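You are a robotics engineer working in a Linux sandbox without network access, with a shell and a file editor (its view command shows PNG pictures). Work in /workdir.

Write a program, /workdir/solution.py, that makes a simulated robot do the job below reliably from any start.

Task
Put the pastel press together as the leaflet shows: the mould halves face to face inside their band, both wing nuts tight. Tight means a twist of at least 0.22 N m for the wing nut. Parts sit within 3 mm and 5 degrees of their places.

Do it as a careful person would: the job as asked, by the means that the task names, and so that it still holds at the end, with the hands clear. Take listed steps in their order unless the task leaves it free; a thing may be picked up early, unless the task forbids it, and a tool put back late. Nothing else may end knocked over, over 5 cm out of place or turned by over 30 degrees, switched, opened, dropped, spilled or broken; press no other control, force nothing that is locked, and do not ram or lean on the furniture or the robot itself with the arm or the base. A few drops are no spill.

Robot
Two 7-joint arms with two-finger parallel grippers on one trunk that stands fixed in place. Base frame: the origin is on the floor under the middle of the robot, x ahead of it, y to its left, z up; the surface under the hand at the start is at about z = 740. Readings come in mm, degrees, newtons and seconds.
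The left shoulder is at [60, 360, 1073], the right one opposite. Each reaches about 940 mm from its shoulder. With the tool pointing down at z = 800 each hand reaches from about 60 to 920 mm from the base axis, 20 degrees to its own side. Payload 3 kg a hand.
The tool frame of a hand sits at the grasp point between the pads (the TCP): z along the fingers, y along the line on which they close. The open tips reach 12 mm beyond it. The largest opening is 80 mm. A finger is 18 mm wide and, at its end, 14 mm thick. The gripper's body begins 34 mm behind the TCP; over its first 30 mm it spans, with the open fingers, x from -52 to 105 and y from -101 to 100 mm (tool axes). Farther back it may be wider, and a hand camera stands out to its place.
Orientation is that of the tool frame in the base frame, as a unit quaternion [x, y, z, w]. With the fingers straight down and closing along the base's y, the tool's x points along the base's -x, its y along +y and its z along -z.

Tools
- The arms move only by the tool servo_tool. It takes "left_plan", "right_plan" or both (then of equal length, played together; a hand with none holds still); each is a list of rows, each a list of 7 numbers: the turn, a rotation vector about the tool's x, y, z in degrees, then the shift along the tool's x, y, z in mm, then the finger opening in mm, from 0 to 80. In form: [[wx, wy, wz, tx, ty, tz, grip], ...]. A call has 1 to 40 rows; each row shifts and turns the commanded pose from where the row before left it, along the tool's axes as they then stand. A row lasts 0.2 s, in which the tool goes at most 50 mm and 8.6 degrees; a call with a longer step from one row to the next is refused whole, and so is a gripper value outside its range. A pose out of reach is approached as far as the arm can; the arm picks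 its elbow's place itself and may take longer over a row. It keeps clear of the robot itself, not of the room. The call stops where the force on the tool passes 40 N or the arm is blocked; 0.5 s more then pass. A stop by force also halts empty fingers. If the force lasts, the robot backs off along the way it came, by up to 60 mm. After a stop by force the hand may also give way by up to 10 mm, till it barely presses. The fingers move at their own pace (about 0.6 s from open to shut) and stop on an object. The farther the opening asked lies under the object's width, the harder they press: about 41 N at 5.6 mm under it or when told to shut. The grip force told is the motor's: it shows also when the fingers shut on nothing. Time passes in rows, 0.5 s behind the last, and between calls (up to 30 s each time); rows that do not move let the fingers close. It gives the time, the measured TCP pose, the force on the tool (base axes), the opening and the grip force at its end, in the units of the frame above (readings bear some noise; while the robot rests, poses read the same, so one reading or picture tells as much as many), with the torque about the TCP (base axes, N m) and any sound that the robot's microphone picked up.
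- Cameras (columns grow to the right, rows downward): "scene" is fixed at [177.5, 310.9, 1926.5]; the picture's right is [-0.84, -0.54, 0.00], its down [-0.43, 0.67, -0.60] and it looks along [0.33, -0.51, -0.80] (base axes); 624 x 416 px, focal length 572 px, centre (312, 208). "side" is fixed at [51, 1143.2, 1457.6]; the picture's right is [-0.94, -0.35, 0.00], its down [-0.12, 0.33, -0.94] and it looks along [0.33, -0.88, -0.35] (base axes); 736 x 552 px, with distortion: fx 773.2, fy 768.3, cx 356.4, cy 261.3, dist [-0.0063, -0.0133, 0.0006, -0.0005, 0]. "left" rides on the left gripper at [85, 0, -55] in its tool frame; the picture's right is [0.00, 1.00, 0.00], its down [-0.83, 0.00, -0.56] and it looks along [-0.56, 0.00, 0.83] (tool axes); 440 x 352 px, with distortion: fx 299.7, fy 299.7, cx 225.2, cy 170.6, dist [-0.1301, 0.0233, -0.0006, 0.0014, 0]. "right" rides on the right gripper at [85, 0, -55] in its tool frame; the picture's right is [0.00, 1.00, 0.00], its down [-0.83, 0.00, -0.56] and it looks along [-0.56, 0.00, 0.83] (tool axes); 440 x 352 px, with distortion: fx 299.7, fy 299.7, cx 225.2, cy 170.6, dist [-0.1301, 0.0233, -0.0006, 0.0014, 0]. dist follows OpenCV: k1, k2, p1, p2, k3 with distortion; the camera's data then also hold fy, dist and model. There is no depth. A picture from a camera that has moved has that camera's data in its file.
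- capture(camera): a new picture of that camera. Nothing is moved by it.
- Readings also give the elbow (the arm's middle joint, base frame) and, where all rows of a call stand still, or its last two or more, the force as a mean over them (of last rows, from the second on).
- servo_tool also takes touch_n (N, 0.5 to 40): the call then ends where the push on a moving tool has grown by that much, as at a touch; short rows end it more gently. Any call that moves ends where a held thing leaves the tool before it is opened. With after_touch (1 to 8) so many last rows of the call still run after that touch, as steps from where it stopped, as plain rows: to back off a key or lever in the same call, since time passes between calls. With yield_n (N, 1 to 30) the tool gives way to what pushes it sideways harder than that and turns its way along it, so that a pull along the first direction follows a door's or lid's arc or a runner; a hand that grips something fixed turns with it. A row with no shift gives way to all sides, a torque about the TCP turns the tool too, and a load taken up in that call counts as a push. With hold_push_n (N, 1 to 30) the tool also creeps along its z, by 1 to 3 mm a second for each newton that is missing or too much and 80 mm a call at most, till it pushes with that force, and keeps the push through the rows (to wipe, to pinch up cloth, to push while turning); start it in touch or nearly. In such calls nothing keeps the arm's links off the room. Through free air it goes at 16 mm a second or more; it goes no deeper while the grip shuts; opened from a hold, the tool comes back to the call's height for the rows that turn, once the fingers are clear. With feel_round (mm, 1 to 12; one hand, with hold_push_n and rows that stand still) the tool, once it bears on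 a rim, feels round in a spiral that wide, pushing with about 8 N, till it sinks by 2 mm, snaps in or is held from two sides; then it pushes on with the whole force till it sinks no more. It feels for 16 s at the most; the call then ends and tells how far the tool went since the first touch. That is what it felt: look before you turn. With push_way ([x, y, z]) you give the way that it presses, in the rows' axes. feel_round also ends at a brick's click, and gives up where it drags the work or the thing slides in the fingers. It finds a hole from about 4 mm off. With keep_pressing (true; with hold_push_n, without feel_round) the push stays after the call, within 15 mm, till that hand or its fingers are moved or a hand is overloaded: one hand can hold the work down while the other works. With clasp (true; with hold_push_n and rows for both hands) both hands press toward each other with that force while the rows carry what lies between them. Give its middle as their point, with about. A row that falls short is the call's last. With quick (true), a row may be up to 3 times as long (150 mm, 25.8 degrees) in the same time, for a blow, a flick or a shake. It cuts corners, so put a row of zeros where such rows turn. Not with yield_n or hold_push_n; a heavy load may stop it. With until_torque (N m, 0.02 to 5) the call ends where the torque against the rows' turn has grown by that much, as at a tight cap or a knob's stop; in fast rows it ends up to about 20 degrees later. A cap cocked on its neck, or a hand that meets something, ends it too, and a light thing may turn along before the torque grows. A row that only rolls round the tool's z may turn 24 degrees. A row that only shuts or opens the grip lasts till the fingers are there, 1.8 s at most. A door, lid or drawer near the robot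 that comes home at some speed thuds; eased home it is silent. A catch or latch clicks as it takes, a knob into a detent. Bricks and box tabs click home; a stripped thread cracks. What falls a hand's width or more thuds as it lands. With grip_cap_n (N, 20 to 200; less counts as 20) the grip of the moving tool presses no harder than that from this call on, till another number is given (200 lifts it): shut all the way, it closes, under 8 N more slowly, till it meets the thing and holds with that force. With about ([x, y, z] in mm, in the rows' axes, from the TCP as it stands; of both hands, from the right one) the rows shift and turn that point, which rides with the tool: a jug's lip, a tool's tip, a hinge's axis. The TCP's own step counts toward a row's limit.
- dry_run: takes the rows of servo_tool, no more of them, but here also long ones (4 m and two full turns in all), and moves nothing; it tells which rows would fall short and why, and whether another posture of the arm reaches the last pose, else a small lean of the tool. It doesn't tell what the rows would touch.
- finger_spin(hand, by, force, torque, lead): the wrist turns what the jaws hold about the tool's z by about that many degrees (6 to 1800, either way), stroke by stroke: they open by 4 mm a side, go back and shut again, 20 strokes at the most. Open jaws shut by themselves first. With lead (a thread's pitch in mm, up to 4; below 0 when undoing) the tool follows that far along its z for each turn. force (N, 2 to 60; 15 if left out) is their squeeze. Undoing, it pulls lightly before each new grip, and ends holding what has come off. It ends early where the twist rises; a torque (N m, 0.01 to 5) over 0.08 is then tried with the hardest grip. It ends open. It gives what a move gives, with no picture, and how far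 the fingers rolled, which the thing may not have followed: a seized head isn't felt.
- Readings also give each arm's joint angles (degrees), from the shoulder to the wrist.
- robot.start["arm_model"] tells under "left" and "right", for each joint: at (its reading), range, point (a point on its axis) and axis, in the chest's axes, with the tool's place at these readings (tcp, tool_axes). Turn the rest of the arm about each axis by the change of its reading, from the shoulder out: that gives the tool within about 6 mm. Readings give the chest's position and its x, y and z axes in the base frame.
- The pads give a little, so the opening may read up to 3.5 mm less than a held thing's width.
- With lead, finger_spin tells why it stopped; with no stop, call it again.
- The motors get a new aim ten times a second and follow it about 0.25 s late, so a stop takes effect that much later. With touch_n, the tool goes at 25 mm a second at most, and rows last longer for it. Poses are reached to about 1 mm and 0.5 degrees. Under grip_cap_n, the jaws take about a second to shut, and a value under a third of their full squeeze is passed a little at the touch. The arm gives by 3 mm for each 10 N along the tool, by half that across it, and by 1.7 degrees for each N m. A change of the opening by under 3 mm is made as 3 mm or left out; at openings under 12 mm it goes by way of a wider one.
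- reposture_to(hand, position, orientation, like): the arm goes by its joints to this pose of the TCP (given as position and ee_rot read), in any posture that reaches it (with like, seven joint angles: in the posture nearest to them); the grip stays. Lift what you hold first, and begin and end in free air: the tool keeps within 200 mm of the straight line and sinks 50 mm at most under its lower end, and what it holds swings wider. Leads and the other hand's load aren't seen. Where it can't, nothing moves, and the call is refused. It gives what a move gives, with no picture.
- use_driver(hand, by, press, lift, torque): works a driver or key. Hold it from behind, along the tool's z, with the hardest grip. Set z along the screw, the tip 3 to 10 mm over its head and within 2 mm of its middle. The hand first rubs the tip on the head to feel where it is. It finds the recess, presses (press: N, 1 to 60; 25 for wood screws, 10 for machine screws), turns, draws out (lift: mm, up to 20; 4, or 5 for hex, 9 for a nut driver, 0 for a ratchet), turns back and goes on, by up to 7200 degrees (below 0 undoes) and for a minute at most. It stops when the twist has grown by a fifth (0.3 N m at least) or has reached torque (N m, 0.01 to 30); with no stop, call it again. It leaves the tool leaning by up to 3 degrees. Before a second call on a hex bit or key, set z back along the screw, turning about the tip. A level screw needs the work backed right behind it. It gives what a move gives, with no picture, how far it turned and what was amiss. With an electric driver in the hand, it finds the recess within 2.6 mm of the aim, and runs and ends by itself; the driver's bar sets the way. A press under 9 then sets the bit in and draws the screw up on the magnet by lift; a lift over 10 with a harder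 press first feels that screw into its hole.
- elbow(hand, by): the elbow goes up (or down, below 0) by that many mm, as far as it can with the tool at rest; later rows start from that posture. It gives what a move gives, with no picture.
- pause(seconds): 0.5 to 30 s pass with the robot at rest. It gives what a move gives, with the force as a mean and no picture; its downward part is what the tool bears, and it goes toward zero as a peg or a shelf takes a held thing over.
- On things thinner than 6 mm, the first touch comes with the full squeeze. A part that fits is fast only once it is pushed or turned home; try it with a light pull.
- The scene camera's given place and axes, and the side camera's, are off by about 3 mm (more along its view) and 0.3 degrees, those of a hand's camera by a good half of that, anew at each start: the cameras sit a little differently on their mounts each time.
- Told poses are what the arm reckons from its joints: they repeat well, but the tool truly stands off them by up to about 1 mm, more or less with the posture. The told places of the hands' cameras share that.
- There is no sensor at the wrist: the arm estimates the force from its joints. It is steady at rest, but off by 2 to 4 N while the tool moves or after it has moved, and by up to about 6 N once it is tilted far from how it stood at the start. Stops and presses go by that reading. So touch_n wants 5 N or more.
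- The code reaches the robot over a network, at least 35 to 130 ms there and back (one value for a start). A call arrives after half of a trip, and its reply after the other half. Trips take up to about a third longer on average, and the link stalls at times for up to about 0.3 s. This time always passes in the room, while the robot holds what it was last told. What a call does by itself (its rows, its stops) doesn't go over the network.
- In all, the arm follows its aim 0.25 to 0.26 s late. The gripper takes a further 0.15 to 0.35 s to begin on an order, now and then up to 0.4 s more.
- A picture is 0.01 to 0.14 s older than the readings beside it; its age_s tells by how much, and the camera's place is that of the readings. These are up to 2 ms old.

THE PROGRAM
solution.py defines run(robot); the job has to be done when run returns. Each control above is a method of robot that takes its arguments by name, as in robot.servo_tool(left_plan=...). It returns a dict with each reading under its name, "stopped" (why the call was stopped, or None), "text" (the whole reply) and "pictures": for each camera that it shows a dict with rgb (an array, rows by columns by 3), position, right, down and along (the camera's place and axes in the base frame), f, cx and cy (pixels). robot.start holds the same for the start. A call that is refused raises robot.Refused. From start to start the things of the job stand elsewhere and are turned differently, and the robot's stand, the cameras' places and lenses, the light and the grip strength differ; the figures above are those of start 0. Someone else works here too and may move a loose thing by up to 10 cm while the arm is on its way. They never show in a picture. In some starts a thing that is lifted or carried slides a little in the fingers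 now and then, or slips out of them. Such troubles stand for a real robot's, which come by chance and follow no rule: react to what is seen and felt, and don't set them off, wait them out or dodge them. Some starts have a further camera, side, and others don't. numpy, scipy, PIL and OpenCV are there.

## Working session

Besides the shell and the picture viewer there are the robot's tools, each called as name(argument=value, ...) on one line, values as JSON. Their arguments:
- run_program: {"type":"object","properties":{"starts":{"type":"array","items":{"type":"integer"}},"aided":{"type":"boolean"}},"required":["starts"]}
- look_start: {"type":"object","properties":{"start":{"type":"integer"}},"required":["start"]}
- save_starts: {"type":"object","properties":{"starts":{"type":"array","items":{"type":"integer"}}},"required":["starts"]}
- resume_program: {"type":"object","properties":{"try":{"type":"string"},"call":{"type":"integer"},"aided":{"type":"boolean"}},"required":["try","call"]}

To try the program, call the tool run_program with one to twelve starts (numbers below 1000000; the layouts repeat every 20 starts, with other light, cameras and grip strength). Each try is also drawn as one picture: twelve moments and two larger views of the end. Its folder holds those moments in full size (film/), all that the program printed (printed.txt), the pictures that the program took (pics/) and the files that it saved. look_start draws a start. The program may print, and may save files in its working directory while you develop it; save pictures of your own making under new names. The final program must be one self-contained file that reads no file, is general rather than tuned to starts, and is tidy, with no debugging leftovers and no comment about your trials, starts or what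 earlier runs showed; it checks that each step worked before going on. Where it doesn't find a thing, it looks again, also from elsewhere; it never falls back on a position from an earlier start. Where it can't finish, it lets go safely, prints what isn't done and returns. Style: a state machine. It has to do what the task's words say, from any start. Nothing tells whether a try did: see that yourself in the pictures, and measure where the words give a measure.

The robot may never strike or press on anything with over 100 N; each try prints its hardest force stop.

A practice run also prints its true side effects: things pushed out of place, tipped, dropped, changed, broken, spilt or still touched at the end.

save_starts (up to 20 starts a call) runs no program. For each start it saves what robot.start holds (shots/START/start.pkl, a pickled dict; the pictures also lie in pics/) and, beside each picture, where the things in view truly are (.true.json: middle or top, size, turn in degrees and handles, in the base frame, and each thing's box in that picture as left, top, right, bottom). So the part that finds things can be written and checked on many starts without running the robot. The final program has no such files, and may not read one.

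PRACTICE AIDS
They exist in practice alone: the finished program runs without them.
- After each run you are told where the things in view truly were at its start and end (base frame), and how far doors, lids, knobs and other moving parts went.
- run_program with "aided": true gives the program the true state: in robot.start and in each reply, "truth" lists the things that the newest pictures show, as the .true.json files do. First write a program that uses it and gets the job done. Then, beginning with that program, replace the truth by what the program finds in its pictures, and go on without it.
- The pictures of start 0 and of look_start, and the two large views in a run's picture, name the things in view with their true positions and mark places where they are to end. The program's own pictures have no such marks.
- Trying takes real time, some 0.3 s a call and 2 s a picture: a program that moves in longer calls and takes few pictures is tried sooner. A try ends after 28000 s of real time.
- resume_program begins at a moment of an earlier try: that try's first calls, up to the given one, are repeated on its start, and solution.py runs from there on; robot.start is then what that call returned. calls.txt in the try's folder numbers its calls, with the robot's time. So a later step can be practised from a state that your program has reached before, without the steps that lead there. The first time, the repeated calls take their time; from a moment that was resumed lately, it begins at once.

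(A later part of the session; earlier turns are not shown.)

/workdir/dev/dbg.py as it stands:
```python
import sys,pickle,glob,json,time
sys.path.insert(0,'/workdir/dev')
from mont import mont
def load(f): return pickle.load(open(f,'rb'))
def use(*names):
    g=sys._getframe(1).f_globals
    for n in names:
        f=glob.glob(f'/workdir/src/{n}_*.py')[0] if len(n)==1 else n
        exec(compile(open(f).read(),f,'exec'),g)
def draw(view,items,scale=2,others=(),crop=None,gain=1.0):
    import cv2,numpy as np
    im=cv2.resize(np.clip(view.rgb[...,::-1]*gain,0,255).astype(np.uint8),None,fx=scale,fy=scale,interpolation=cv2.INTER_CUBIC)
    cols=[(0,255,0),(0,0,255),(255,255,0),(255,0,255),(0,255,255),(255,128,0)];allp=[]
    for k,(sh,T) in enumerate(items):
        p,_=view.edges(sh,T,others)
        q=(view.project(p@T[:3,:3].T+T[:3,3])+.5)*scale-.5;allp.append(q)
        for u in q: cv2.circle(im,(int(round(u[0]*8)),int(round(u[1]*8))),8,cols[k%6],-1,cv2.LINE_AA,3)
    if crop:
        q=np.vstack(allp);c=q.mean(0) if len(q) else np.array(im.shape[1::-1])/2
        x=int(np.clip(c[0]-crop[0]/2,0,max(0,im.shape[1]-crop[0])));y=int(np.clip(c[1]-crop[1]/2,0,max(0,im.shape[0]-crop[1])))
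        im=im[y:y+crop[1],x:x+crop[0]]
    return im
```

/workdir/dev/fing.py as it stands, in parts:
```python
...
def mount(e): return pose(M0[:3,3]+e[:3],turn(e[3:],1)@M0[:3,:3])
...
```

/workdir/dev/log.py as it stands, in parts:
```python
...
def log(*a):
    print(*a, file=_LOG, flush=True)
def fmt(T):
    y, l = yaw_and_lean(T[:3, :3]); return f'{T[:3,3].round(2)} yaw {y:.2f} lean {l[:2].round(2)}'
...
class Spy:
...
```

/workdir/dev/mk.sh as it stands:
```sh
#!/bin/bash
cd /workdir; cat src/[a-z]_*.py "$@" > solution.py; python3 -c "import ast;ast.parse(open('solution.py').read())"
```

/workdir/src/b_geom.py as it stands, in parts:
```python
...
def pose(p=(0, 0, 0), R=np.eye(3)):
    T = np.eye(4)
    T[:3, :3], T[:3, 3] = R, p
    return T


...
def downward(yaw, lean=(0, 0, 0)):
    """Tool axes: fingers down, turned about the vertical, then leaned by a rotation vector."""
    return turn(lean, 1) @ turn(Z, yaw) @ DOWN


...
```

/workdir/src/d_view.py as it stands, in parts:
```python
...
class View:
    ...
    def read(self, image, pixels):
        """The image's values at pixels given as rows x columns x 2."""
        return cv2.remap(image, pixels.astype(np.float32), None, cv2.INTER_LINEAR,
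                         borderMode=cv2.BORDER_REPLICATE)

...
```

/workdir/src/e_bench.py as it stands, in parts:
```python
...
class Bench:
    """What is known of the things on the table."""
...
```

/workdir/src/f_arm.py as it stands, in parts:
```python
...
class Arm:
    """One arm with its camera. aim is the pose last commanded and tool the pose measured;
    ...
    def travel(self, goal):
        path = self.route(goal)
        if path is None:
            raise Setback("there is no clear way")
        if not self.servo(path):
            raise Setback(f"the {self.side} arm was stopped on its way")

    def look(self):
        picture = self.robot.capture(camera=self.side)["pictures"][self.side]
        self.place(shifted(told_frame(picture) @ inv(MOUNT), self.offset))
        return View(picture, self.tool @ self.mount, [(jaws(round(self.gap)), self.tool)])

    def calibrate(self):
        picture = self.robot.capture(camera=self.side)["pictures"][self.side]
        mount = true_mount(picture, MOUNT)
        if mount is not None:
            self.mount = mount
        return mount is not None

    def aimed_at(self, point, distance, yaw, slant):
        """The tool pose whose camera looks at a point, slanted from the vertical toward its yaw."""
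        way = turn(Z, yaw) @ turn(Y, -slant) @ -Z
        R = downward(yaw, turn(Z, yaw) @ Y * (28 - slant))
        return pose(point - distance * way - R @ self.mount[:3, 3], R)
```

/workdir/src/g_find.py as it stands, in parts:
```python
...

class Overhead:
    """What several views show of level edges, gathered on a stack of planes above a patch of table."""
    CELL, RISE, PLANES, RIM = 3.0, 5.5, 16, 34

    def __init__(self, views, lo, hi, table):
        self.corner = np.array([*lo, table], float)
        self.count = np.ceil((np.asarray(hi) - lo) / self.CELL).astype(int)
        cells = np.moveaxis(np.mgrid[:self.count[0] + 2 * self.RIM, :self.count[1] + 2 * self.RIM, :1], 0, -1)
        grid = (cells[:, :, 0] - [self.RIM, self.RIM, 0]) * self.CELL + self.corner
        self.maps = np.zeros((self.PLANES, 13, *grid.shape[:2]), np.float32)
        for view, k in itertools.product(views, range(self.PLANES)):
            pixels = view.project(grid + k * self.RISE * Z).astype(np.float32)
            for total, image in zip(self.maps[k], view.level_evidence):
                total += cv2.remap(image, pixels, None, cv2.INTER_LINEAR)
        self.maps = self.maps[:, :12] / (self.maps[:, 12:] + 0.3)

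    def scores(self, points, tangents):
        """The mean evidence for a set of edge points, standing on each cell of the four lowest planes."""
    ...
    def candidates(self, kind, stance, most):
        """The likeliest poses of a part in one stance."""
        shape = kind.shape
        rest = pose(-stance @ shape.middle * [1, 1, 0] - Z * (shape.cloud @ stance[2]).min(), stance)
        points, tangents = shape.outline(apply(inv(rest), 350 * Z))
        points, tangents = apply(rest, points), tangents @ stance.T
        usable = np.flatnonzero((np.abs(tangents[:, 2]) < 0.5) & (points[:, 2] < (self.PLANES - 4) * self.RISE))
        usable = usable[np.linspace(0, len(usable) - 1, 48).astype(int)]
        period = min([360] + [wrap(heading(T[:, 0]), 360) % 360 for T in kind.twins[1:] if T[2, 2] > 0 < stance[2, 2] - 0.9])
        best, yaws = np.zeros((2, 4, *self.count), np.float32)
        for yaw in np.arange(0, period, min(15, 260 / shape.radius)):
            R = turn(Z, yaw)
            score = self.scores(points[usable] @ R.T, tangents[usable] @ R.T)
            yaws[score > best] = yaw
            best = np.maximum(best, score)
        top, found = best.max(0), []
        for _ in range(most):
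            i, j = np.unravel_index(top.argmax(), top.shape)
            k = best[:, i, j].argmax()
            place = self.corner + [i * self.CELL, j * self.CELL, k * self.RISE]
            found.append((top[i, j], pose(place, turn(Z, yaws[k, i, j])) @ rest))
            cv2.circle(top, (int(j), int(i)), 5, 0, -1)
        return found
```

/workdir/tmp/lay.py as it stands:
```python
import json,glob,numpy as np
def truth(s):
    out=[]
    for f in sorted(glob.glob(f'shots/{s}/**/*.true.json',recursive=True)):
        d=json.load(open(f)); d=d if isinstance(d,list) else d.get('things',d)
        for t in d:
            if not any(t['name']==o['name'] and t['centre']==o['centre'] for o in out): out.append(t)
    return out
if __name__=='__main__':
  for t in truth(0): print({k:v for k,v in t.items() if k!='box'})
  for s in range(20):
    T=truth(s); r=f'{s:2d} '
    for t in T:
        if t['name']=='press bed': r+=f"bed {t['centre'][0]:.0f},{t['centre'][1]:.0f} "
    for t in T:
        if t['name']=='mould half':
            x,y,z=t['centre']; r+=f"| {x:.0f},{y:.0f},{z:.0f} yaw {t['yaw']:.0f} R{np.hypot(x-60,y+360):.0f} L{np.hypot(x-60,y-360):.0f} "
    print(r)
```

```bash
cd /workdir; python3 - <<'EOF'
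p='src/g_find.py'; s=open(p).read()
s=s.replace("        self.maps = self.maps[:, :12] / (self.maps[:, 12:] + 0.3)\n","        self.maps = self.maps[:, :12] / (self.maps[:, 12:] + 0.3)\n        self.maps -= CLUTTER * self.maps.mean(1, keepdims=True)\n")
s=s.replace("class Overhead:","import os; CLUTTER=float(os.environ.get('CL',1))\nclass Overhead:")
s=s.replace("best, yaws = np.zeros((2, 4, *self.count), np.float32)","best, yaws = np.zeros((2, 4, *self.count), np.float32)")
open(p,'w').write(s)
EOF
CL=0.6 python3 dev/det.py 100 111 14 > tmp/a.txt & CL=1 python3 dev/det.py 100 111 14 > tmp/b.txt; wait; cat tmp/a.txt tmp/b.txt
```

```text
runs/008_start100 2.3
   bed  0.56* 0.42 0.40 0.40 0.39 0.38 0.36 0.35
   mould half  0.54* 0.46* 0.42 0.42 0.42 0.41 0.41 0.40
   band  0.57* 0.51 0.50 0.46 0.43 0.43 0.42 0.42
   guide  0.57* 0.43 0.40 0.39 0.39 0.38 0.33 0.33
   plunger  0.61* 0.60* 0.58* 0.46 0.45 0.43 0.42 0.41 0.41 0.41
   bar  0.59* 0.47 0.46 0.44 0.41 0.40 0.40 0.40
   wing nut  0.50* 0.49* 0.48* 0.41 0.41 0.41* 0.40 0.39 0.39 0.39
1.8
runs/008_start111 1.9
   bed  0.55* 0.42 0.40 0.40 0.38 0.38 0.37 0.36
   mould half  0.51* 0.43* 0.42 0.42 0.42 0.42 0.40 0.40
   band  0.51 0.51 0.45 0.45 0.45* 0.42 0.40 0.40
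   guide  0.57* 0.43 0.39 0.38 0.37 0.36 0.32 0.32
   plunger  0.62* 0.61* 0.43 0.42 0.42 0.40 0.39 0.39 0.39 0.39
   bar  0.58* 0.47 0.44 0.41 0.41 0.41 0.40 0.40
   wing nut  0.48* 0.48* 0.46* 0.44* 0.39 0.39 0.38 0.38 0.38 0.38
2.0
runs/007_start14 2.1
   bed  0.55* 0.40 0.40 0.40 0.37 0.37 0.36 0.35
   mould half  0.51* 0.45* 0.44 0.44 0.42 0.42 0.41 0.40
   band  0.56* 0.50 0.48 0.44 0.43 0.43 0.40 0.40
   guide  0.57* 0.43 0.39 0.36 0.36 0.36 0.32 0.32
   plunger  0.61* 0.58* 0.54* 0.43 0.43 0.43 0.42 0.42 0.41 0.41
   bar  0.53* 0.44 0.43 0.43 0.42 0.42 0.41 0.39
   wing nut  0.49* 0.47* 0.43* 0.42* 0.39 0.39 0.39 0.38 0.38 0.38
1.9
runs/008_start100 2.3
   bed  0.40* 0.27 0.26 0.26 0.26 0.25 0.24 0.24
   mould half  0.39* 0.33* 0.29 0.29 0.29 0.29 0.29 0.29
   band  0.40* 0.35 0.34 0.31 0.30 0.29 0.29 0.29
   guide  0.37* 0.28 0.27 0.25 0.25 0.23 0.23 0.21
   plunger  0.45* 0.45* 0.43* 0.33 0.33 0.31 0.30 0.29 0.28 0.27
   bar  0.42* 0.33 0.32 0.30 0.28 0.27 0.27 0.26
   wing nut  0.30* 0.29* 0.29* 0.25 0.24 0.24 0.23 0.23 0.23* 0.23
1.8
runs/008_start111 1.9
   bed  0.38* 0.27 0.27 0.26 0.25 0.25 0.25 0.24
   mould half  0.35* 0.29 0.29 0.29 0.29 0.29 0.29 0.29
   band  0.35 0.34 0.30 0.30 0.30* 0.28 0.28 0.28
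   guide  0.37* 0.27 0.25 0.24 0.22 0.21 0.21 0.20
   plunger  0.46* 0.45* 0.29 0.27 0.26 0.26 0.25 0.25 0.25 0.25
   bar  0.41* 0.32 0.31 0.28 0.27 0.27 0.27 0.26
   wing nut  0.28* 0.28* 0.27* 0.25* 0.23 0.22 0.22 0.22 0.21 0.21
1.9
runs/007_start14 2.1
   bed  0.38* 0.27 0.26 0.26 0.25 0.23 0.23 0.23
   mould half  0.36* 0.30 0.30 0.30* 0.29 0.29 0.29 0.29
   band  0.39* 0.34 0.33 0.30 0.29 0.29 0.28 0.28
   guide  0.37* 0.27 0.24 0.24 0.21 0.20 0.20 0.20
   plunger  0.45* 0.41* 0.37* 0.31 0.28 0.28 0.27 0.27 0.26 0.26
   bar  0.37* 0.30 0.29 0.28 0.27 0.27 0.27 0.26
   wing nut  0.30* 0.28* 0.25* 0.24* 0.22 0.22 0.22 0.22 0.22 0.21
1.9
```

```bash
cd /workdir; cat > dev/ex14.py <<'EOF'


def run(robot):
    robot = Spy(robot); bench = Bench(); arm = Arm(robot, 'right', bench); left = Arm(robot, 'left', bench)
    for a, ys in ((left, (10, 170)), (arm, (-150, -310, -470, -630))):
        log('cal', a.calibrate(), a.mount[:3, 3], fmt(a.tool))
        for x, slant, y in [(570, 10, y) for y in ys] + [(790, 25, y) for y in ys[::-1]]:
            a.travel(a.aimed_at(np.array([x, y, 750.]), 320, 0, slant)); a.look()
        if a is left: a.travel(pose([420, 300, 1030], downward(0)))
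EOF
dev/mk.sh dev/log.py dev/ex14.py
```

```text
(no output)
```

run_program(starts=[203,205,208,209,210,211,212,213,214,215,217,218])

```text
start 203: the program ran to its end; ended at 45 s after 27 calls; force stops 0; side effects: none; picture: runs/019_start203/film.png
truly, at the start (base frame, mm): mould half middle [820.0, 41.0, 781.0], turned 39.0 degrees; mould half middle [749.0, 20.0, 781.0], turned -90.0 degrees; steel mould band middle [612.0, 7.0, 760.0], turned 148.0 degrees; red plunger guide middle [638.0, -250.0, 764.0], turned -90.0 degrees; beech plunger middle [654.0, -416.0, 776.0], turned -105.0 degrees; beech plunger middle [576.0, -515.0, 776.0], turned -171.0 degrees; beech plunger middle [818.0, -612.0, 776.0], turned -23.0 degrees; black press bar middle [752.0, -516.0, 758.0], turned -78.0 degrees; wing nut middle [547.0, -327.0, 749.0], turned -179.0 degrees; wing nut middle [714.0, -636.0, 751.0], turned 169.0 degrees
truly, at the end (base frame, mm): mould half middle [820.0, 41.0, 781.0], turned 39.0 degrees; mould half middle [749.0, 20.0, 781.0], turned -90.0 degrees; steel mould band middle [612.0, 7.0, 760.0], turned 148.0 degrees; red plunger guide middle [638.0, -250.0, 764.0], turned -90.0 degrees; beech plunger middle [654.0, -416.0, 776.0], turned -105.0 degrees; beech plunger middle [576.0, -515.0, 776.0], turned -171.0 degrees; beech plunger middle [818.0, -612.0, 776.0], turned -23.0 degrees; black press bar middle [752.0, -516.0, 758.0], turned -78.0 degrees; wing nut middle [547.0, -327.0, 749.0], turned -179.0 degrees; press bed middle [783.0, -250.0, 812.0], turned -90.0 degrees; press board middle [723.0, -250.0, 752.0], turned -90.0 degrees; blue painting t-shirt middle [1003.0, -72.0, 784.0], its own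 corners (two of the hem, then the upper outer ends) [[1097.0, -64.0, 744.0], [993.0, -90.0, 742.0], [1084.0, 57.0, 752.0], [1072.0, -132.0, 741.0]], the middle of its top edge [893.0, -40.0, 745.0], 12% lying open; press leaflet middle [997.0, -446.0, 873.0], turned -90.0 degrees

start 205: the program ran to its end; ended at 44 s after 27 calls; force stops 0; side effects: none; picture: runs/019_start205/film.png
truly, at the start (base frame, mm): mould half middle [801.0, 16.0, 781.0], turned 59.0 degrees; mould half middle [743.0, 16.0, 781.0], turned -90.0 degrees; steel mould band middle [588.0, 20.0, 760.0], turned -90.0 degrees; red plunger guide middle [588.0, -250.0, 764.0], turned -90.0 degrees; beech plunger middle [762.0, -392.0, 776.0], turned -32.0 degrees; beech plunger middle [635.0, -506.0, 776.0], turned -129.0 degrees; beech plunger middle [791.0, -656.0, 751.0], turned 67.0 degrees; black press bar middle [683.0, -505.0, 758.0], turned -90.0 degrees; wing nut middle [567.0, -409.0, 760.0], turned -46.0 degrees; wing nut middle [535.0, -524.0, 760.0], turned 105.0 degrees; press board middle [673.0, -250.0, 752.0], turned -90.0 degrees; press bed middle [733.0, -250.0, 812.0], turned -90.0 degrees
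truly, at the end (base frame, mm): mould half middle [801.0, 16.0, 781.0], turned 59.0 degrees; mould half middle [743.0, 16.0, 781.0], turned -90.0 degrees; steel mould band middle [588.0, 20.0, 760.0], turned -90.0 degrees; red plunger guide middle [588.0, -250.0, 764.0], turned -90.0 degrees; beech plunger middle [762.0, -392.0, 776.0], turned -32.0 degrees; beech plunger middle [635.0, -506.0, 776.0], turned -129.0 degrees; beech plunger middle [791.0, -656.0, 751.0], turned 67.0 degrees; black press bar middle [683.0, -505.0, 758.0], turned -90.0 degrees; wing nut middle [567.0, -409.0, 760.0], turned -46.0 degrees; wing nut middle [535.0, -524.0, 760.0], turned 105.0 degrees; press bed middle [733.0, -250.0, 812.0], turned -90.0 degrees; press board middle [673.0, -250.0, 752.0], turned -90.0 degrees; blue painting t-shirt middle [953.0, -72.0, 784.0], its own corners (two of the hem, then the upper outer ends) [[1047.0, -64.0, 744.0], [943.0, -90.0, 742.0], [1034.0, 57.0, 752.0], [1022.0, -132.0, 741.0]], the middle of its top edge [843.0, -40.0, 745.0], 12% lying open; press leaflet middle [943.0, -441.0, 873.0], turned -90.0 degrees

start 208: the program ran to its end; ended at 42 s after 27 calls; force stops 0; side effects: none; picture: runs/019_start208/film.png
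truly, at the start (base frame, mm): mould half middle [814.0, 108.0, 781.0], turned -100.0 degrees; mould half middle [703.0, 166.0, 781.0], turned -60.0 degrees; steel mould band middle [546.0, 79.0, 760.0], turned -166.0 degrees; red plunger guide middle [588.0, -200.0, 764.0], turned -90.0 degrees; beech plunger middle [660.0, -254.0, 776.0], turned 176.0 degrees; beech plunger middle [594.0, -496.0, 776.0], turned 74.0 degrees; beech plunger middle [554.0, -562.0, 776.0], turned 148.0 degrees; black press bar middle [654.0, -490.0, 758.0], turned -80.0 degrees; wing nut middle [522.0, -260.0, 760.0], turned -58.0 degrees; wing nut middle [500.0, -424.0, 749.0], turned -66.0 degrees; press board middle [673.0, -200.0, 752.0], turned -90.0 degrees; press bed middle [733.0, -200.0, 812.0], turned -90.0 degrees; blue painting t-shirt middle [953.0, -22.0, 784.0], its own corners (two of the hem, then the upper outer ends) [[1047.0, -14.0, 744.0], [943.0, -40.0, 742.0], [1034.0, 107.0, 752.0], [1022.0, -82.0, 741.0]], the middle of its top edge [843.0, 10.0, 745.0], 12% lying open
truly, at the end (base frame, mm): mould half middle [814.0, 108.0, 781.0], turned -100.0 degrees; mould half middle [703.0, 166.0, 781.0], turned -60.0 degrees; steel mould band middle [546.0, 79.0, 760.0], turned -166.0 degrees; red plunger guide middle [588.0, -200.0, 764.0], turned -90.0 degrees; beech plunger middle [660.0, -254.0, 776.0], turned 176.0 degrees; beech plunger middle [594.0, -496.0, 776.0], turned 74.0 degrees; beech plunger middle [554.0, -562.0, 776.0], turned 148.0 degrees; black press bar middle [654.0, -490.0, 758.0], turned -80.0 degrees; wing nut middle [522.0, -260.0, 760.0], turned -58.0 degrees; wing nut middle [500.0, -424.0, 749.0], turned -66.0 degrees; press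 bed middle [733.0, -200.0, 812.0], turned -90.0 degrees; press board middle [673.0, -200.0, 752.0], turned -90.0 degrees; blue painting t-shirt middle [953.0, -22.0, 784.0], its own corners (two of the hem, then the upper outer ends) [[1047.0, -14.0, 744.0], [943.0, -40.0, 742.0], [1034.0, 107.0, 752.0], [1022.0, -82.0, 741.0]], the middle of its top edge [843.0, 10.0, 745.0], 12% lying open; press leaflet middle [941.0, -400.0, 873.0], turned -90.0 degrees

start 209: the program ran to its end; ended at 48 s after 27 calls; force stops 0; side effects: none; picture: runs/019_start209/film.png
truly, at the start (base frame, mm): mould half middle [790.0, 34.0, 781.0], turned 100.0 degrees; mould half middle [697.0, 96.0, 781.0], turned 30.0 degrees; steel mould band middle [571.0, 29.0, 760.0], turned -18.0 degrees; red plunger guide middle [588.0, -250.0, 764.0], turned -90.0 degrees; beech plunger middle [814.0, -349.0, 776.0], turned -115.0 degrees; beech plunger middle [781.0, -745.0, 751.0], turned -21.0 degrees; beech plunger middle [643.0, -643.0, 765.0], turned 0.0 degrees; black press bar middle [619.0, -551.0, 758.0], turned -171.0 degrees; wing nut middle [537.0, -385.0, 760.0], turned 104.0 degrees; wing nut middle [544.0, -463.0, 760.0], turned -74.0 degrees
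truly, at the end (base frame, mm): mould half middle [790.0, 34.0, 781.0], turned 100.0 degrees; mould half middle [697.0, 96.0, 781.0], turned 30.0 degrees; steel mould band middle [571.0, 29.0, 760.0], turned -18.0 degrees; red plunger guide middle [588.0, -250.0, 764.0], turned -90.0 degrees; beech plunger middle [814.0, -349.0, 776.0], turned -115.0 degrees; beech plunger middle [781.0, -745.0, 751.0], turned -21.0 degrees; beech plunger middle [643.0, -643.0, 765.0], turned 0.0 degrees; black press bar middle [619.0, -551.0, 758.0], turned -171.0 degrees; wing nut middle [537.0, -385.0, 760.0], turned 104.0 degrees; wing nut middle [544.0, -463.0, 760.0], turned -74.0 degrees; press bed middle [733.0, -250.0, 812.0], turned -90.0 degrees; press board middle [673.0, -250.0, 752.0], turned -90.0 degrees; blue painting t-shirt middle [953.0, -72.0, 784.0], its own corners (two of the hem, then the upper outer ends) [[1047.0, -64.0, 744.0], [943.0, -90.0, 742.0], [1034.0, 57.0, 752.0], [1022.0, -132.0, 741.0]], the middle of its top edge [843.0, -40.0, 745.0], 12% lying open; press leaflet middle [941.0, -450.0, 873.0], turned -90.0 degrees

start 210: the program ran to its end; ended at 43 s after 27 calls; force stops 0; side effects: none; picture: runs/019_start210/film.png
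truly, at the start (base frame, mm): mould half middle [657.0, 75.0, 781.0], turned -95.0 degrees; mould half middle [744.0, 118.0, 781.0], turned -152.0 degrees; steel mould band middle [585.0, 57.0, 760.0], turned 85.0 degrees; red plunger guide middle [588.0, -200.0, 764.0], turned -90.0 degrees; beech plunger middle [663.0, -404.0, 776.0], turned 53.0 degrees; beech plunger middle [791.0, -483.0, 776.0], turned -101.0 degrees; beech plunger middle [581.0, -438.0, 776.0], turned -153.0 degrees; black press bar middle [709.0, -511.0, 758.0], turned -87.0 degrees; wing nut middle [499.0, -242.0, 749.0], turned -48.0 degrees; wing nut middle [639.0, -471.0, 760.0], turned -17.0 degrees; press board middle [673.0, -200.0, 752.0], turned -90.0 degrees; press bed middle [733.0, -200.0, 812.0], turned -90.0 degrees
truly, at the end (base frame, mm): mould half middle [657.0, 75.0, 781.0], turned -95.0 degrees; mould half middle [744.0, 118.0, 781.0], turned -152.0 degrees; steel mould band middle [585.0, 57.0, 760.0], turned 85.0 degrees; red plunger guide middle [588.0, -200.0, 764.0], turned -90.0 degrees; beech plunger middle [663.0, -404.0, 776.0], turned 53.0 degrees; beech plunger middle [791.0, -483.0, 776.0], turned -101.0 degrees; beech plunger middle [581.0, -438.0, 776.0], turned -153.0 degrees; black press bar middle [709.0, -511.0, 758.0], turned -87.0 degrees; wing nut middle [499.0, -242.0, 749.0], turned -48.0 degrees; wing nut middle [639.0, -471.0, 760.0], turned -17.0 degrees; press bed middle [733.0, -200.0, 812.0], turned -90.0 degrees; press board middle [673.0, -200.0, 752.0], turned -90.0 degrees; blue painting t-shirt middle [953.0, -22.0, 784.0], its own corners (two of the hem, then the upper outer ends) [[1047.0, -14.0, 744.0], [943.0, -40.0, 742.0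], [1034.0, 107.0, 752.0], [1022.0, -82.0, 741.0]], the middle of its top edge [843.0, 10.0, 745.0], 12% lying open; press leaflet middle [943.0, -415.0, 873.0], turned -91.0 degrees

start 211: the program ran to its end; ended at 44 s after 27 calls; force stops 0; side effects: none; picture: runs/019_start211/film.png
truly, at the start (base frame, mm): mould half middle [798.0, 120.0, 781.0], turned -112.0 degrees; mould half middle [656.0, 62.0, 781.0], turned -113.0 degrees; steel mould band middle [487.0, 52.0, 757.0], turned 139.0 degrees; red plunger guide middle [588.0, -200.0, 764.0], turned -90.0 degrees; beech plunger middle [637.0, -279.0, 776.0], turned 106.0 degrees; beech plunger middle [861.0, -193.0, 751.0], turned 46.0 degrees; beech plunger middle [618.0, -495.0, 776.0], turned 174.0 degrees; black press bar middle [703.0, -518.0, 758.0], turned 67.0 degrees; wing nut middle [533.0, -278.0, 760.0], turned -153.0 degrees; wing nut middle [581.0, -437.0, 760.0], turned -25.0 degrees; press board middle [673.0, -200.0, 752.0], turned -90.0 degrees; press bed middle [733.0, -200.0, 812.0], turned -90.0 degrees
truly, at the end (base frame, mm): mould half middle [798.0, 120.0, 781.0], turned -112.0 degrees; mould half middle [656.0, 62.0, 781.0], turned -113.0 degrees; steel mould band middle [487.0, 52.0, 757.0], turned 139.0 degrees; red plunger guide middle [588.0, -200.0, 764.0], turned -90.0 degrees; beech plunger middle [637.0, -279.0, 776.0], turned 106.0 degrees; beech plunger middle [861.0, -193.0, 751.0], turned 46.0 degrees; beech plunger middle [618.0, -495.0, 776.0], turned 174.0 degrees; black press bar middle [703.0, -518.0, 758.0], turned 67.0 degrees; wing nut middle [533.0, -278.0, 760.0], turned -153.0 degrees; wing nut middle [581.0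, -437.0, 760.0], turned -25.0 degrees; press bed middle [733.0, -200.0, 812.0], turned -90.0 degrees; press board middle [673.0, -200.0, 752.0], turned -90.0 degrees; blue painting t-shirt middle [953.0, -23.0, 784.0], its own corners (two of the hem, then the upper outer ends) [[1047.0, -15.0, 744.0], [943.0, -41.0, 742.0], [1034.0, 106.0, 752.0], [1022.0, -82.0, 741.0]], the middle of its top edge [843.0, 9.0, 745.0], 12% lying open; press leaflet middle [945.0, -417.0, 873.0], turned -91.0 degrees

start 212: the program ran to its end; ended at 42 s after 27 calls; force stops 0; side effects: none; picture: runs/019_start212/film.png
truly, at the start (base frame, mm): mould half middle [783.0, 166.0, 781.0], turned -23.0 degrees; mould half middle [662.0, 93.0, 781.0], turned -90.0 degrees; steel mould band middle [511.0, 70.0, 760.0], turned -141.0 degrees; red plunger guide middle [588.0, -200.0, 764.0], turned -90.0 degrees; beech plunger middle [770.0, -342.0, 776.0], turned 71.0 degrees; beech plunger middle [786.0, -589.0, 765.0], turned -111.0 degrees; beech plunger middle [570.0, -571.0, 776.0], turned -109.0 degrees; black press bar middle [681.0, -534.0, 758.0], turned -61.0 degrees; wing nut middle [553.0, -372.0, 760.0], turned -172.0 degrees; wing nut middle [495.0, -539.0, 751.0], turned 88.0 degrees; press board middle [673.0, -200.0, 752.0], turned -90.0 degrees; press bed middle [733.0, -200.0, 812.0], turned -90.0 degrees
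truly, at the end (base frame, mm): mould half middle [783.0, 166.0, 781.0], turned -23.0 degrees; mould half middle [662.0, 93.0, 781.0], turned -90.0 degrees; steel mould band middle [511.0, 70.0, 760.0], turned -141.0 degrees; red plunger guide middle [588.0, -200.0, 764.0], turned -90.0 degrees; beech plunger middle [770.0, -342.0, 776.0], turned 71.0 degrees; beech plunger middle [786.0, -589.0, 765.0], turned -111.0 degrees; beech plunger middle [570.0, -571.0, 776.0], turned -109.0 degrees; black press bar middle [681.0, -534.0, 758.0], turned -61.0 degrees; wing nut middle [553.0, -372.0, 760.0], turned -172.0 degrees; wing nut middle [495.0, -539.0, 751.0], turned 88.0 degrees; press bed middle [733.0, -200.0, 812.0], turned -90.0 degrees; press board middle [673.0, -200.0, 752.0], turned -90.0 degrees; blue painting t-shirt middle [953.0, -23.0, 784.0], its own corners (two of the hem, then the upper outer ends) [[1047.0, -15.0, 744.0], [943.0, -41.0, 742.0], [1034.0, 106.0, 752.0], [1022.0, -82.0, 741.0]], the middle of its top edge [843.0, 9.0, 745.0], 12% lying open; press leaflet middle [952.0, -343.0, 873.0], turned -90.0 degrees

start 213: the program ran to its end; ended at 42 s after 27 calls; force stops 0; side effects: none; picture: runs/019_start213/film.png
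truly, at the start (base frame, mm): mould half middle [771.0, 165.0, 781.0], turned -180.0 degrees; mould half middle [727.0, 91.0, 781.0], turned -63.0 degrees; steel mould band middle [487.0, 60.0, 757.0], turned -19.0 degrees; red plunger guide middle [588.0, -200.0, 764.0], turned -90.0 degrees; beech plunger middle [760.0, -53.0, 776.0], turned 151.0 degrees; beech plunger middle [524.0, -492.0, 776.0], turned 129.0 degrees; beech plunger middle [544.0, -570.0, 776.0], turned 12.0 degrees; black press bar middle [692.0, -494.0, 758.0], turned 101.0 degrees; wing nut middle [499.0, -350.0, 748.0], turned -130.0 degrees; wing nut middle [601.0, -575.0, 760.0], turned 39.0 degrees; press board middle [673.0, -200.0, 752.0], turned -90.0 degrees; press bed middle [733.0, -200.0, 812.0], turned -90.0 degrees
truly, at the end (base frame, mm): mould half middle [771.0, 165.0, 781.0], turned -180.0 degrees; mould half middle [727.0, 91.0, 781.0], turned -63.0 degrees; steel mould band middle [487.0, 60.0, 757.0], turned -19.0 degrees; red plunger guide middle [588.0, -200.0, 764.0], turned -90.0 degrees; beech plunger middle [760.0, -53.0, 776.0], turned 151.0 degrees; beech plunger middle [524.0, -492.0, 776.0], turned 129.0 degrees; beech plunger middle [544.0, -570.0, 776.0], turned 12.0 degrees; black press bar middle [692.0, -494.0, 758.0], turned 101.0 degrees; wing nut middle [499.0, -350.0, 748.0], turned -130.0 degrees; wing nut middle [601.0, -575.0, 760.0], turned 39.0 degrees; press bed middle [733.0, -200.0, 812.0], turned -90.0 degrees; press board middle [673.0, -200.0, 752.0], turned -90.0 degrees; blue painting t-shirt middle [953.0, -22.0, 784.0], its own corners (two of the hem, then the upper outer ends) [[1047.0, -14.0, 744.0], [943.0, -40.0, 742.0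], [1034.0, 107.0, 752.0], [1022.0, -82.0, 741.0]], the middle of its top edge [843.0, 10.0, 745.0], 12% lying open; press leaflet middle [947.0, -416.0, 873.0], turned -88.0 degrees

start 214: the program ran to its end; ended at 43 s after 27 calls; force stops 0; side effects: none; picture: runs/019_start214/film.png
truly, at the start (base frame, mm): mould half middle [792.0, 63.0, 781.0], turned -138.0 degrees; mould half middle [675.0, -4.0, 781.0], turned -147.0 degrees; steel mould band middle [556.0, -4.0, 760.0], turned 26.0 degrees; red plunger guide middle [588.0, -300.0, 764.0], turned -90.0 degrees; beech plunger middle [604.0, -419.0, 776.0], turned -157.0 degrees; beech plunger middle [756.0, -617.0, 776.0], turned -108.0 degrees; beech plunger middle [488.0, -646.0, 751.0], turned 96.0 degrees; black press bar middle [682.0, -686.0, 756.0], turned 168.0 degrees; wing nut middle [523.0, -463.0, 760.0], turned 76.0 degrees; wing nut middle [565.0, -695.0, 749.0], turned -116.0 degrees
truly, at the end (base frame, mm): mould half middle [792.0, 63.0, 781.0], turned -138.0 degrees; mould half middle [675.0, -4.0, 781.0], turned -147.0 degrees; steel mould band middle [556.0, -4.0, 760.0], turned 26.0 degrees; red plunger guide middle [588.0, -300.0, 764.0], turned -90.0 degrees; beech plunger middle [604.0, -419.0, 776.0], turned -157.0 degrees; beech plunger middle [756.0, -617.0, 776.0], turned -108.0 degrees; beech plunger middle [488.0, -646.0, 751.0], turned 96.0 degrees; black press bar middle [682.0, -686.0, 756.0], turned 168.0 degrees; wing nut middle [523.0, -463.0, 760.0], turned 76.0 degrees; wing nut middle [565.0, -695.0, 749.0], turned -116.0 degrees; press bed middle [733.0, -300.0, 812.0], turned -90.0 degrees; press board middle [673.0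, -300.0, 752.0], turned -90.0 degrees; blue painting t-shirt middle [953.0, -122.0, 784.0], its own corners (two of the hem, then the upper outer ends) [[1047.0, -114.0, 744.0], [943.0, -140.0, 742.0], [1034.0, 7.0, 752.0], [1022.0, -182.0, 741.0]], the middle of its top edge [843.0, -90.0, 745.0], 12% lying open; press leaflet middle [941.0, -500.0, 873.0], turned -90.0 degrees

start 215: the program ran to its end; ended at 43 s after 27 calls; force stops 0; side effects: none; picture: runs/019_start215/film.png
truly, at the start (base frame, mm): mould half middle [793.0, 35.0, 781.0], turned 137.0 degrees; mould half middle [769.0, 163.0, 781.0], turned -19.0 degrees; steel mould band middle [536.0, 84.0, 760.0], turned -134.0 degrees; red plunger guide middle [588.0, -200.0, 764.0], turned -90.0 degrees; beech plunger middle [622.0, -383.0, 776.0], turned -62.0 degrees; beech plunger middle [815.0, -465.0, 776.0], turned -114.0 degrees; beech plunger middle [806.0, -590.0, 765.0], turned 174.0 degrees; black press bar middle [673.0, -501.0, 758.0], turned -75.0 degrees; wing nut middle [500.0, -262.0, 749.0], turned -101.0 degrees; wing nut middle [519.0, -570.0, 760.0], turned -161.0 degrees; press board middle [673.0, -200.0, 752.0], turned -90.0 degrees; press bed middle [733.0, -200.0, 812.0], turned -90.0 degrees; blue painting t-shirt middle [953.0, -23.0, 784.0], its own corners (two of the hem, then the upper outer ends) [[1047.0, -15.0, 744.0], [943.0, -41.0, 742.0], [1034.0, 106.0, 752.0], [1022.0, -82.0, 741.0]], the middle of its top edge [843.0, 9.0, 745.0], 12% lying open
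truly, at the end (base frame, mm): mould half middle [793.0, 35.0, 781.0], turned 137.0 degrees; mould half middle [769.0, 163.0, 781.0], turned -19.0 degrees; steel mould band middle [536.0, 84.0, 760.0], turned -134.0 degrees; red plunger guide middle [588.0, -200.0, 764.0], turned -90.0 degrees; beech plunger middle [622.0, -383.0, 776.0], turned -62.0 degrees; beech plunger middle [815.0, -465.0, 776.0], turned -114.0 degrees; beech plunger middle [806.0, -590.0, 765.0], turned 174.0 degrees; black press bar middle [673.0, -501.0, 758.0], turned -75.0 degrees; wing nut middle [500.0, -262.0, 749.0], turned -101.0 degrees; wing nut middle [519.0, -570.0, 760.0], turned -161.0 degrees; press bed middle [733.0, -200.0, 812.0], turned -90.0 degrees; press board middle [673.0, -200.0, 752.0], turned -90.0 degrees; blue painting t-shirt middle [953.0, -23.0, 784.0], its own corners (two of the hem, then the upper outer ends) [[1047.0, -15.0, 744.0], [943.0, -41.0, 742.0], [1034.0, 106.0, 752.0], [1022.0, -82.0, 741.0]], the middle of its top edge [843.0, 9.0, 745.0], 12% lying open; press leaflet middle [941.0, -400.0, 873.0], turned -90.0 degrees

start 217: the program ran to its end; ended at 42 s after 27 calls; force stops 0; side effects: none; picture: runs/019_start217/film.png
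truly, at the start (base frame, mm): mould half middle [714.0, 167.0, 781.0], turned 20.0 degrees; mould half middle [718.0, 56.0, 781.0], turned 16.0 degrees; steel mould band middle [499.0, 80.0, 758.0], turned -2.0 degrees; red plunger guide middle [588.0, -200.0, 764.0], turned -90.0 degrees; beech plunger middle [627.0, -319.0, 776.0], turned 49.0 degrees; beech plunger middle [756.0, -590.0, 765.0], turned -162.0 degrees; beech plunger middle [675.0, -529.0, 776.0], turned 15.0 degrees; black press bar middle [512.0, -530.0, 758.0], turned -17.0 degrees; wing nut middle [524.0, -361.0, 760.0], turned -19.0 degrees; wing nut middle [733.0, -521.0, 760.0], turned 69.0 degrees; press board middle [673.0, -200.0, 752.0], turned -90.0 degrees; press bed middle [733.0, -200.0, 812.0], turned -90.0 degrees
truly, at the end (base frame, mm): mould half middle [714.0, 167.0, 781.0], turned 20.0 degrees; mould half middle [718.0, 56.0, 781.0], turned 16.0 degrees; steel mould band middle [499.0, 80.0, 758.0], turned -2.0 degrees; red plunger guide middle [588.0, -200.0, 764.0], turned -90.0 degrees; beech plunger middle [627.0, -319.0, 776.0], turned 49.0 degrees; beech plunger middle [675.0, -529.0, 776.0], turned 15.0 degrees; black press bar middle [512.0, -530.0, 758.0], turned -17.0 degrees; wing nut middle [524.0, -361.0, 760.0], turned -19.0 degrees; wing nut middle [733.0, -521.0, 760.0], turned 69.0 degrees; press bed middle [733.0, -200.0, 812.0], turned -90.0 degrees; press board middle [673.0, -200.0, 752.0], turned -90.0 degrees; blue painting t-shirt middle [953.0, -22.0, 784.0], its own corners (two of the hem, then the upper outer ends) [[1047.0, -14.0, 744.0], [943.0, -40.0, 742.0], [1034.0, 107.0, 752.0], [1022.0, -82.0, 741.0]], the middle of its top edge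 [843.0, 10.0, 745.0], 12% lying open; press leaflet middle [941.0, -400.0, 873.0], turned -90.0 degrees

start 218: the program ran to its end; ended at 44 s after 27 calls; force stops 0; side effects: none; picture: runs/019_start218/film.png
truly, at the start (base frame, mm): mould half middle [853.0, -12.0, 781.0], turned 97.0 degrees; mould half middle [748.0, 70.0, 781.0], turned -111.0 degrees; steel mould band middle [555.0, 23.0, 759.0], turned 176.0 degrees; red plunger guide middle [638.0, -250.0, 764.0], turned -90.0 degrees; beech plunger middle [724.0, -381.0, 776.0], turned -155.0 degrees; beech plunger middle [599.0, -527.0, 776.0], turned 43.0 degrees; beech plunger middle [805.0, -599.0, 776.0], turned 150.0 degrees; black press bar middle [730.0, -545.0, 758.0], turned -111.0 degrees; wing nut middle [559.0, -349.0, 750.0], turned 62.0 degrees; wing nut middle [570.0, -598.0, 760.0], turned -151.0 degrees; press board middle [723.0, -250.0, 752.0], turned -90.0 degrees; press bed middle [783.0, -250.0, 812.0], turned -90.0 degrees
truly, at the end (base frame, mm): mould half middle [853.0, -12.0, 781.0], turned 97.0 degrees; mould half middle [748.0, 70.0, 781.0], turned -111.0 degrees; steel mould band middle [555.0, 23.0, 759.0], turned 176.0 degrees; red plunger guide middle [638.0, -250.0, 764.0], turned -90.0 degrees; beech plunger middle [724.0, -381.0, 776.0], turned -155.0 degrees; beech plunger middle [599.0, -527.0, 776.0], turned 43.0 degrees; beech plunger middle [805.0, -599.0, 776.0], turned 150.0 degrees; black press bar middle [730.0, -545.0, 758.0], turned -111.0 degrees; wing nut middle [559.0, -349.0, 750.0], turned 62.0 degrees; wing nut middle [570.0, -598.0, 760.0], turned -151.0 degrees; press bed middle [783.0, -250.0, 812.0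], turned -90.0 degrees; press board middle [723.0, -250.0, 752.0], turned -90.0 degrees; blue painting t-shirt middle [1003.0, -72.0, 784.0], its own corners (two of the hem, then the upper outer ends) [[1097.0, -64.0, 744.0], [993.0, -90.0, 742.0], [1084.0, 57.0, 752.0], [1072.0, -132.0, 741.0]], the middle of its top edge [893.0, -40.0, 745.0], 12% lying open; press leaflet middle [991.0, -450.0, 873.0], turned -90.0 degrees
```

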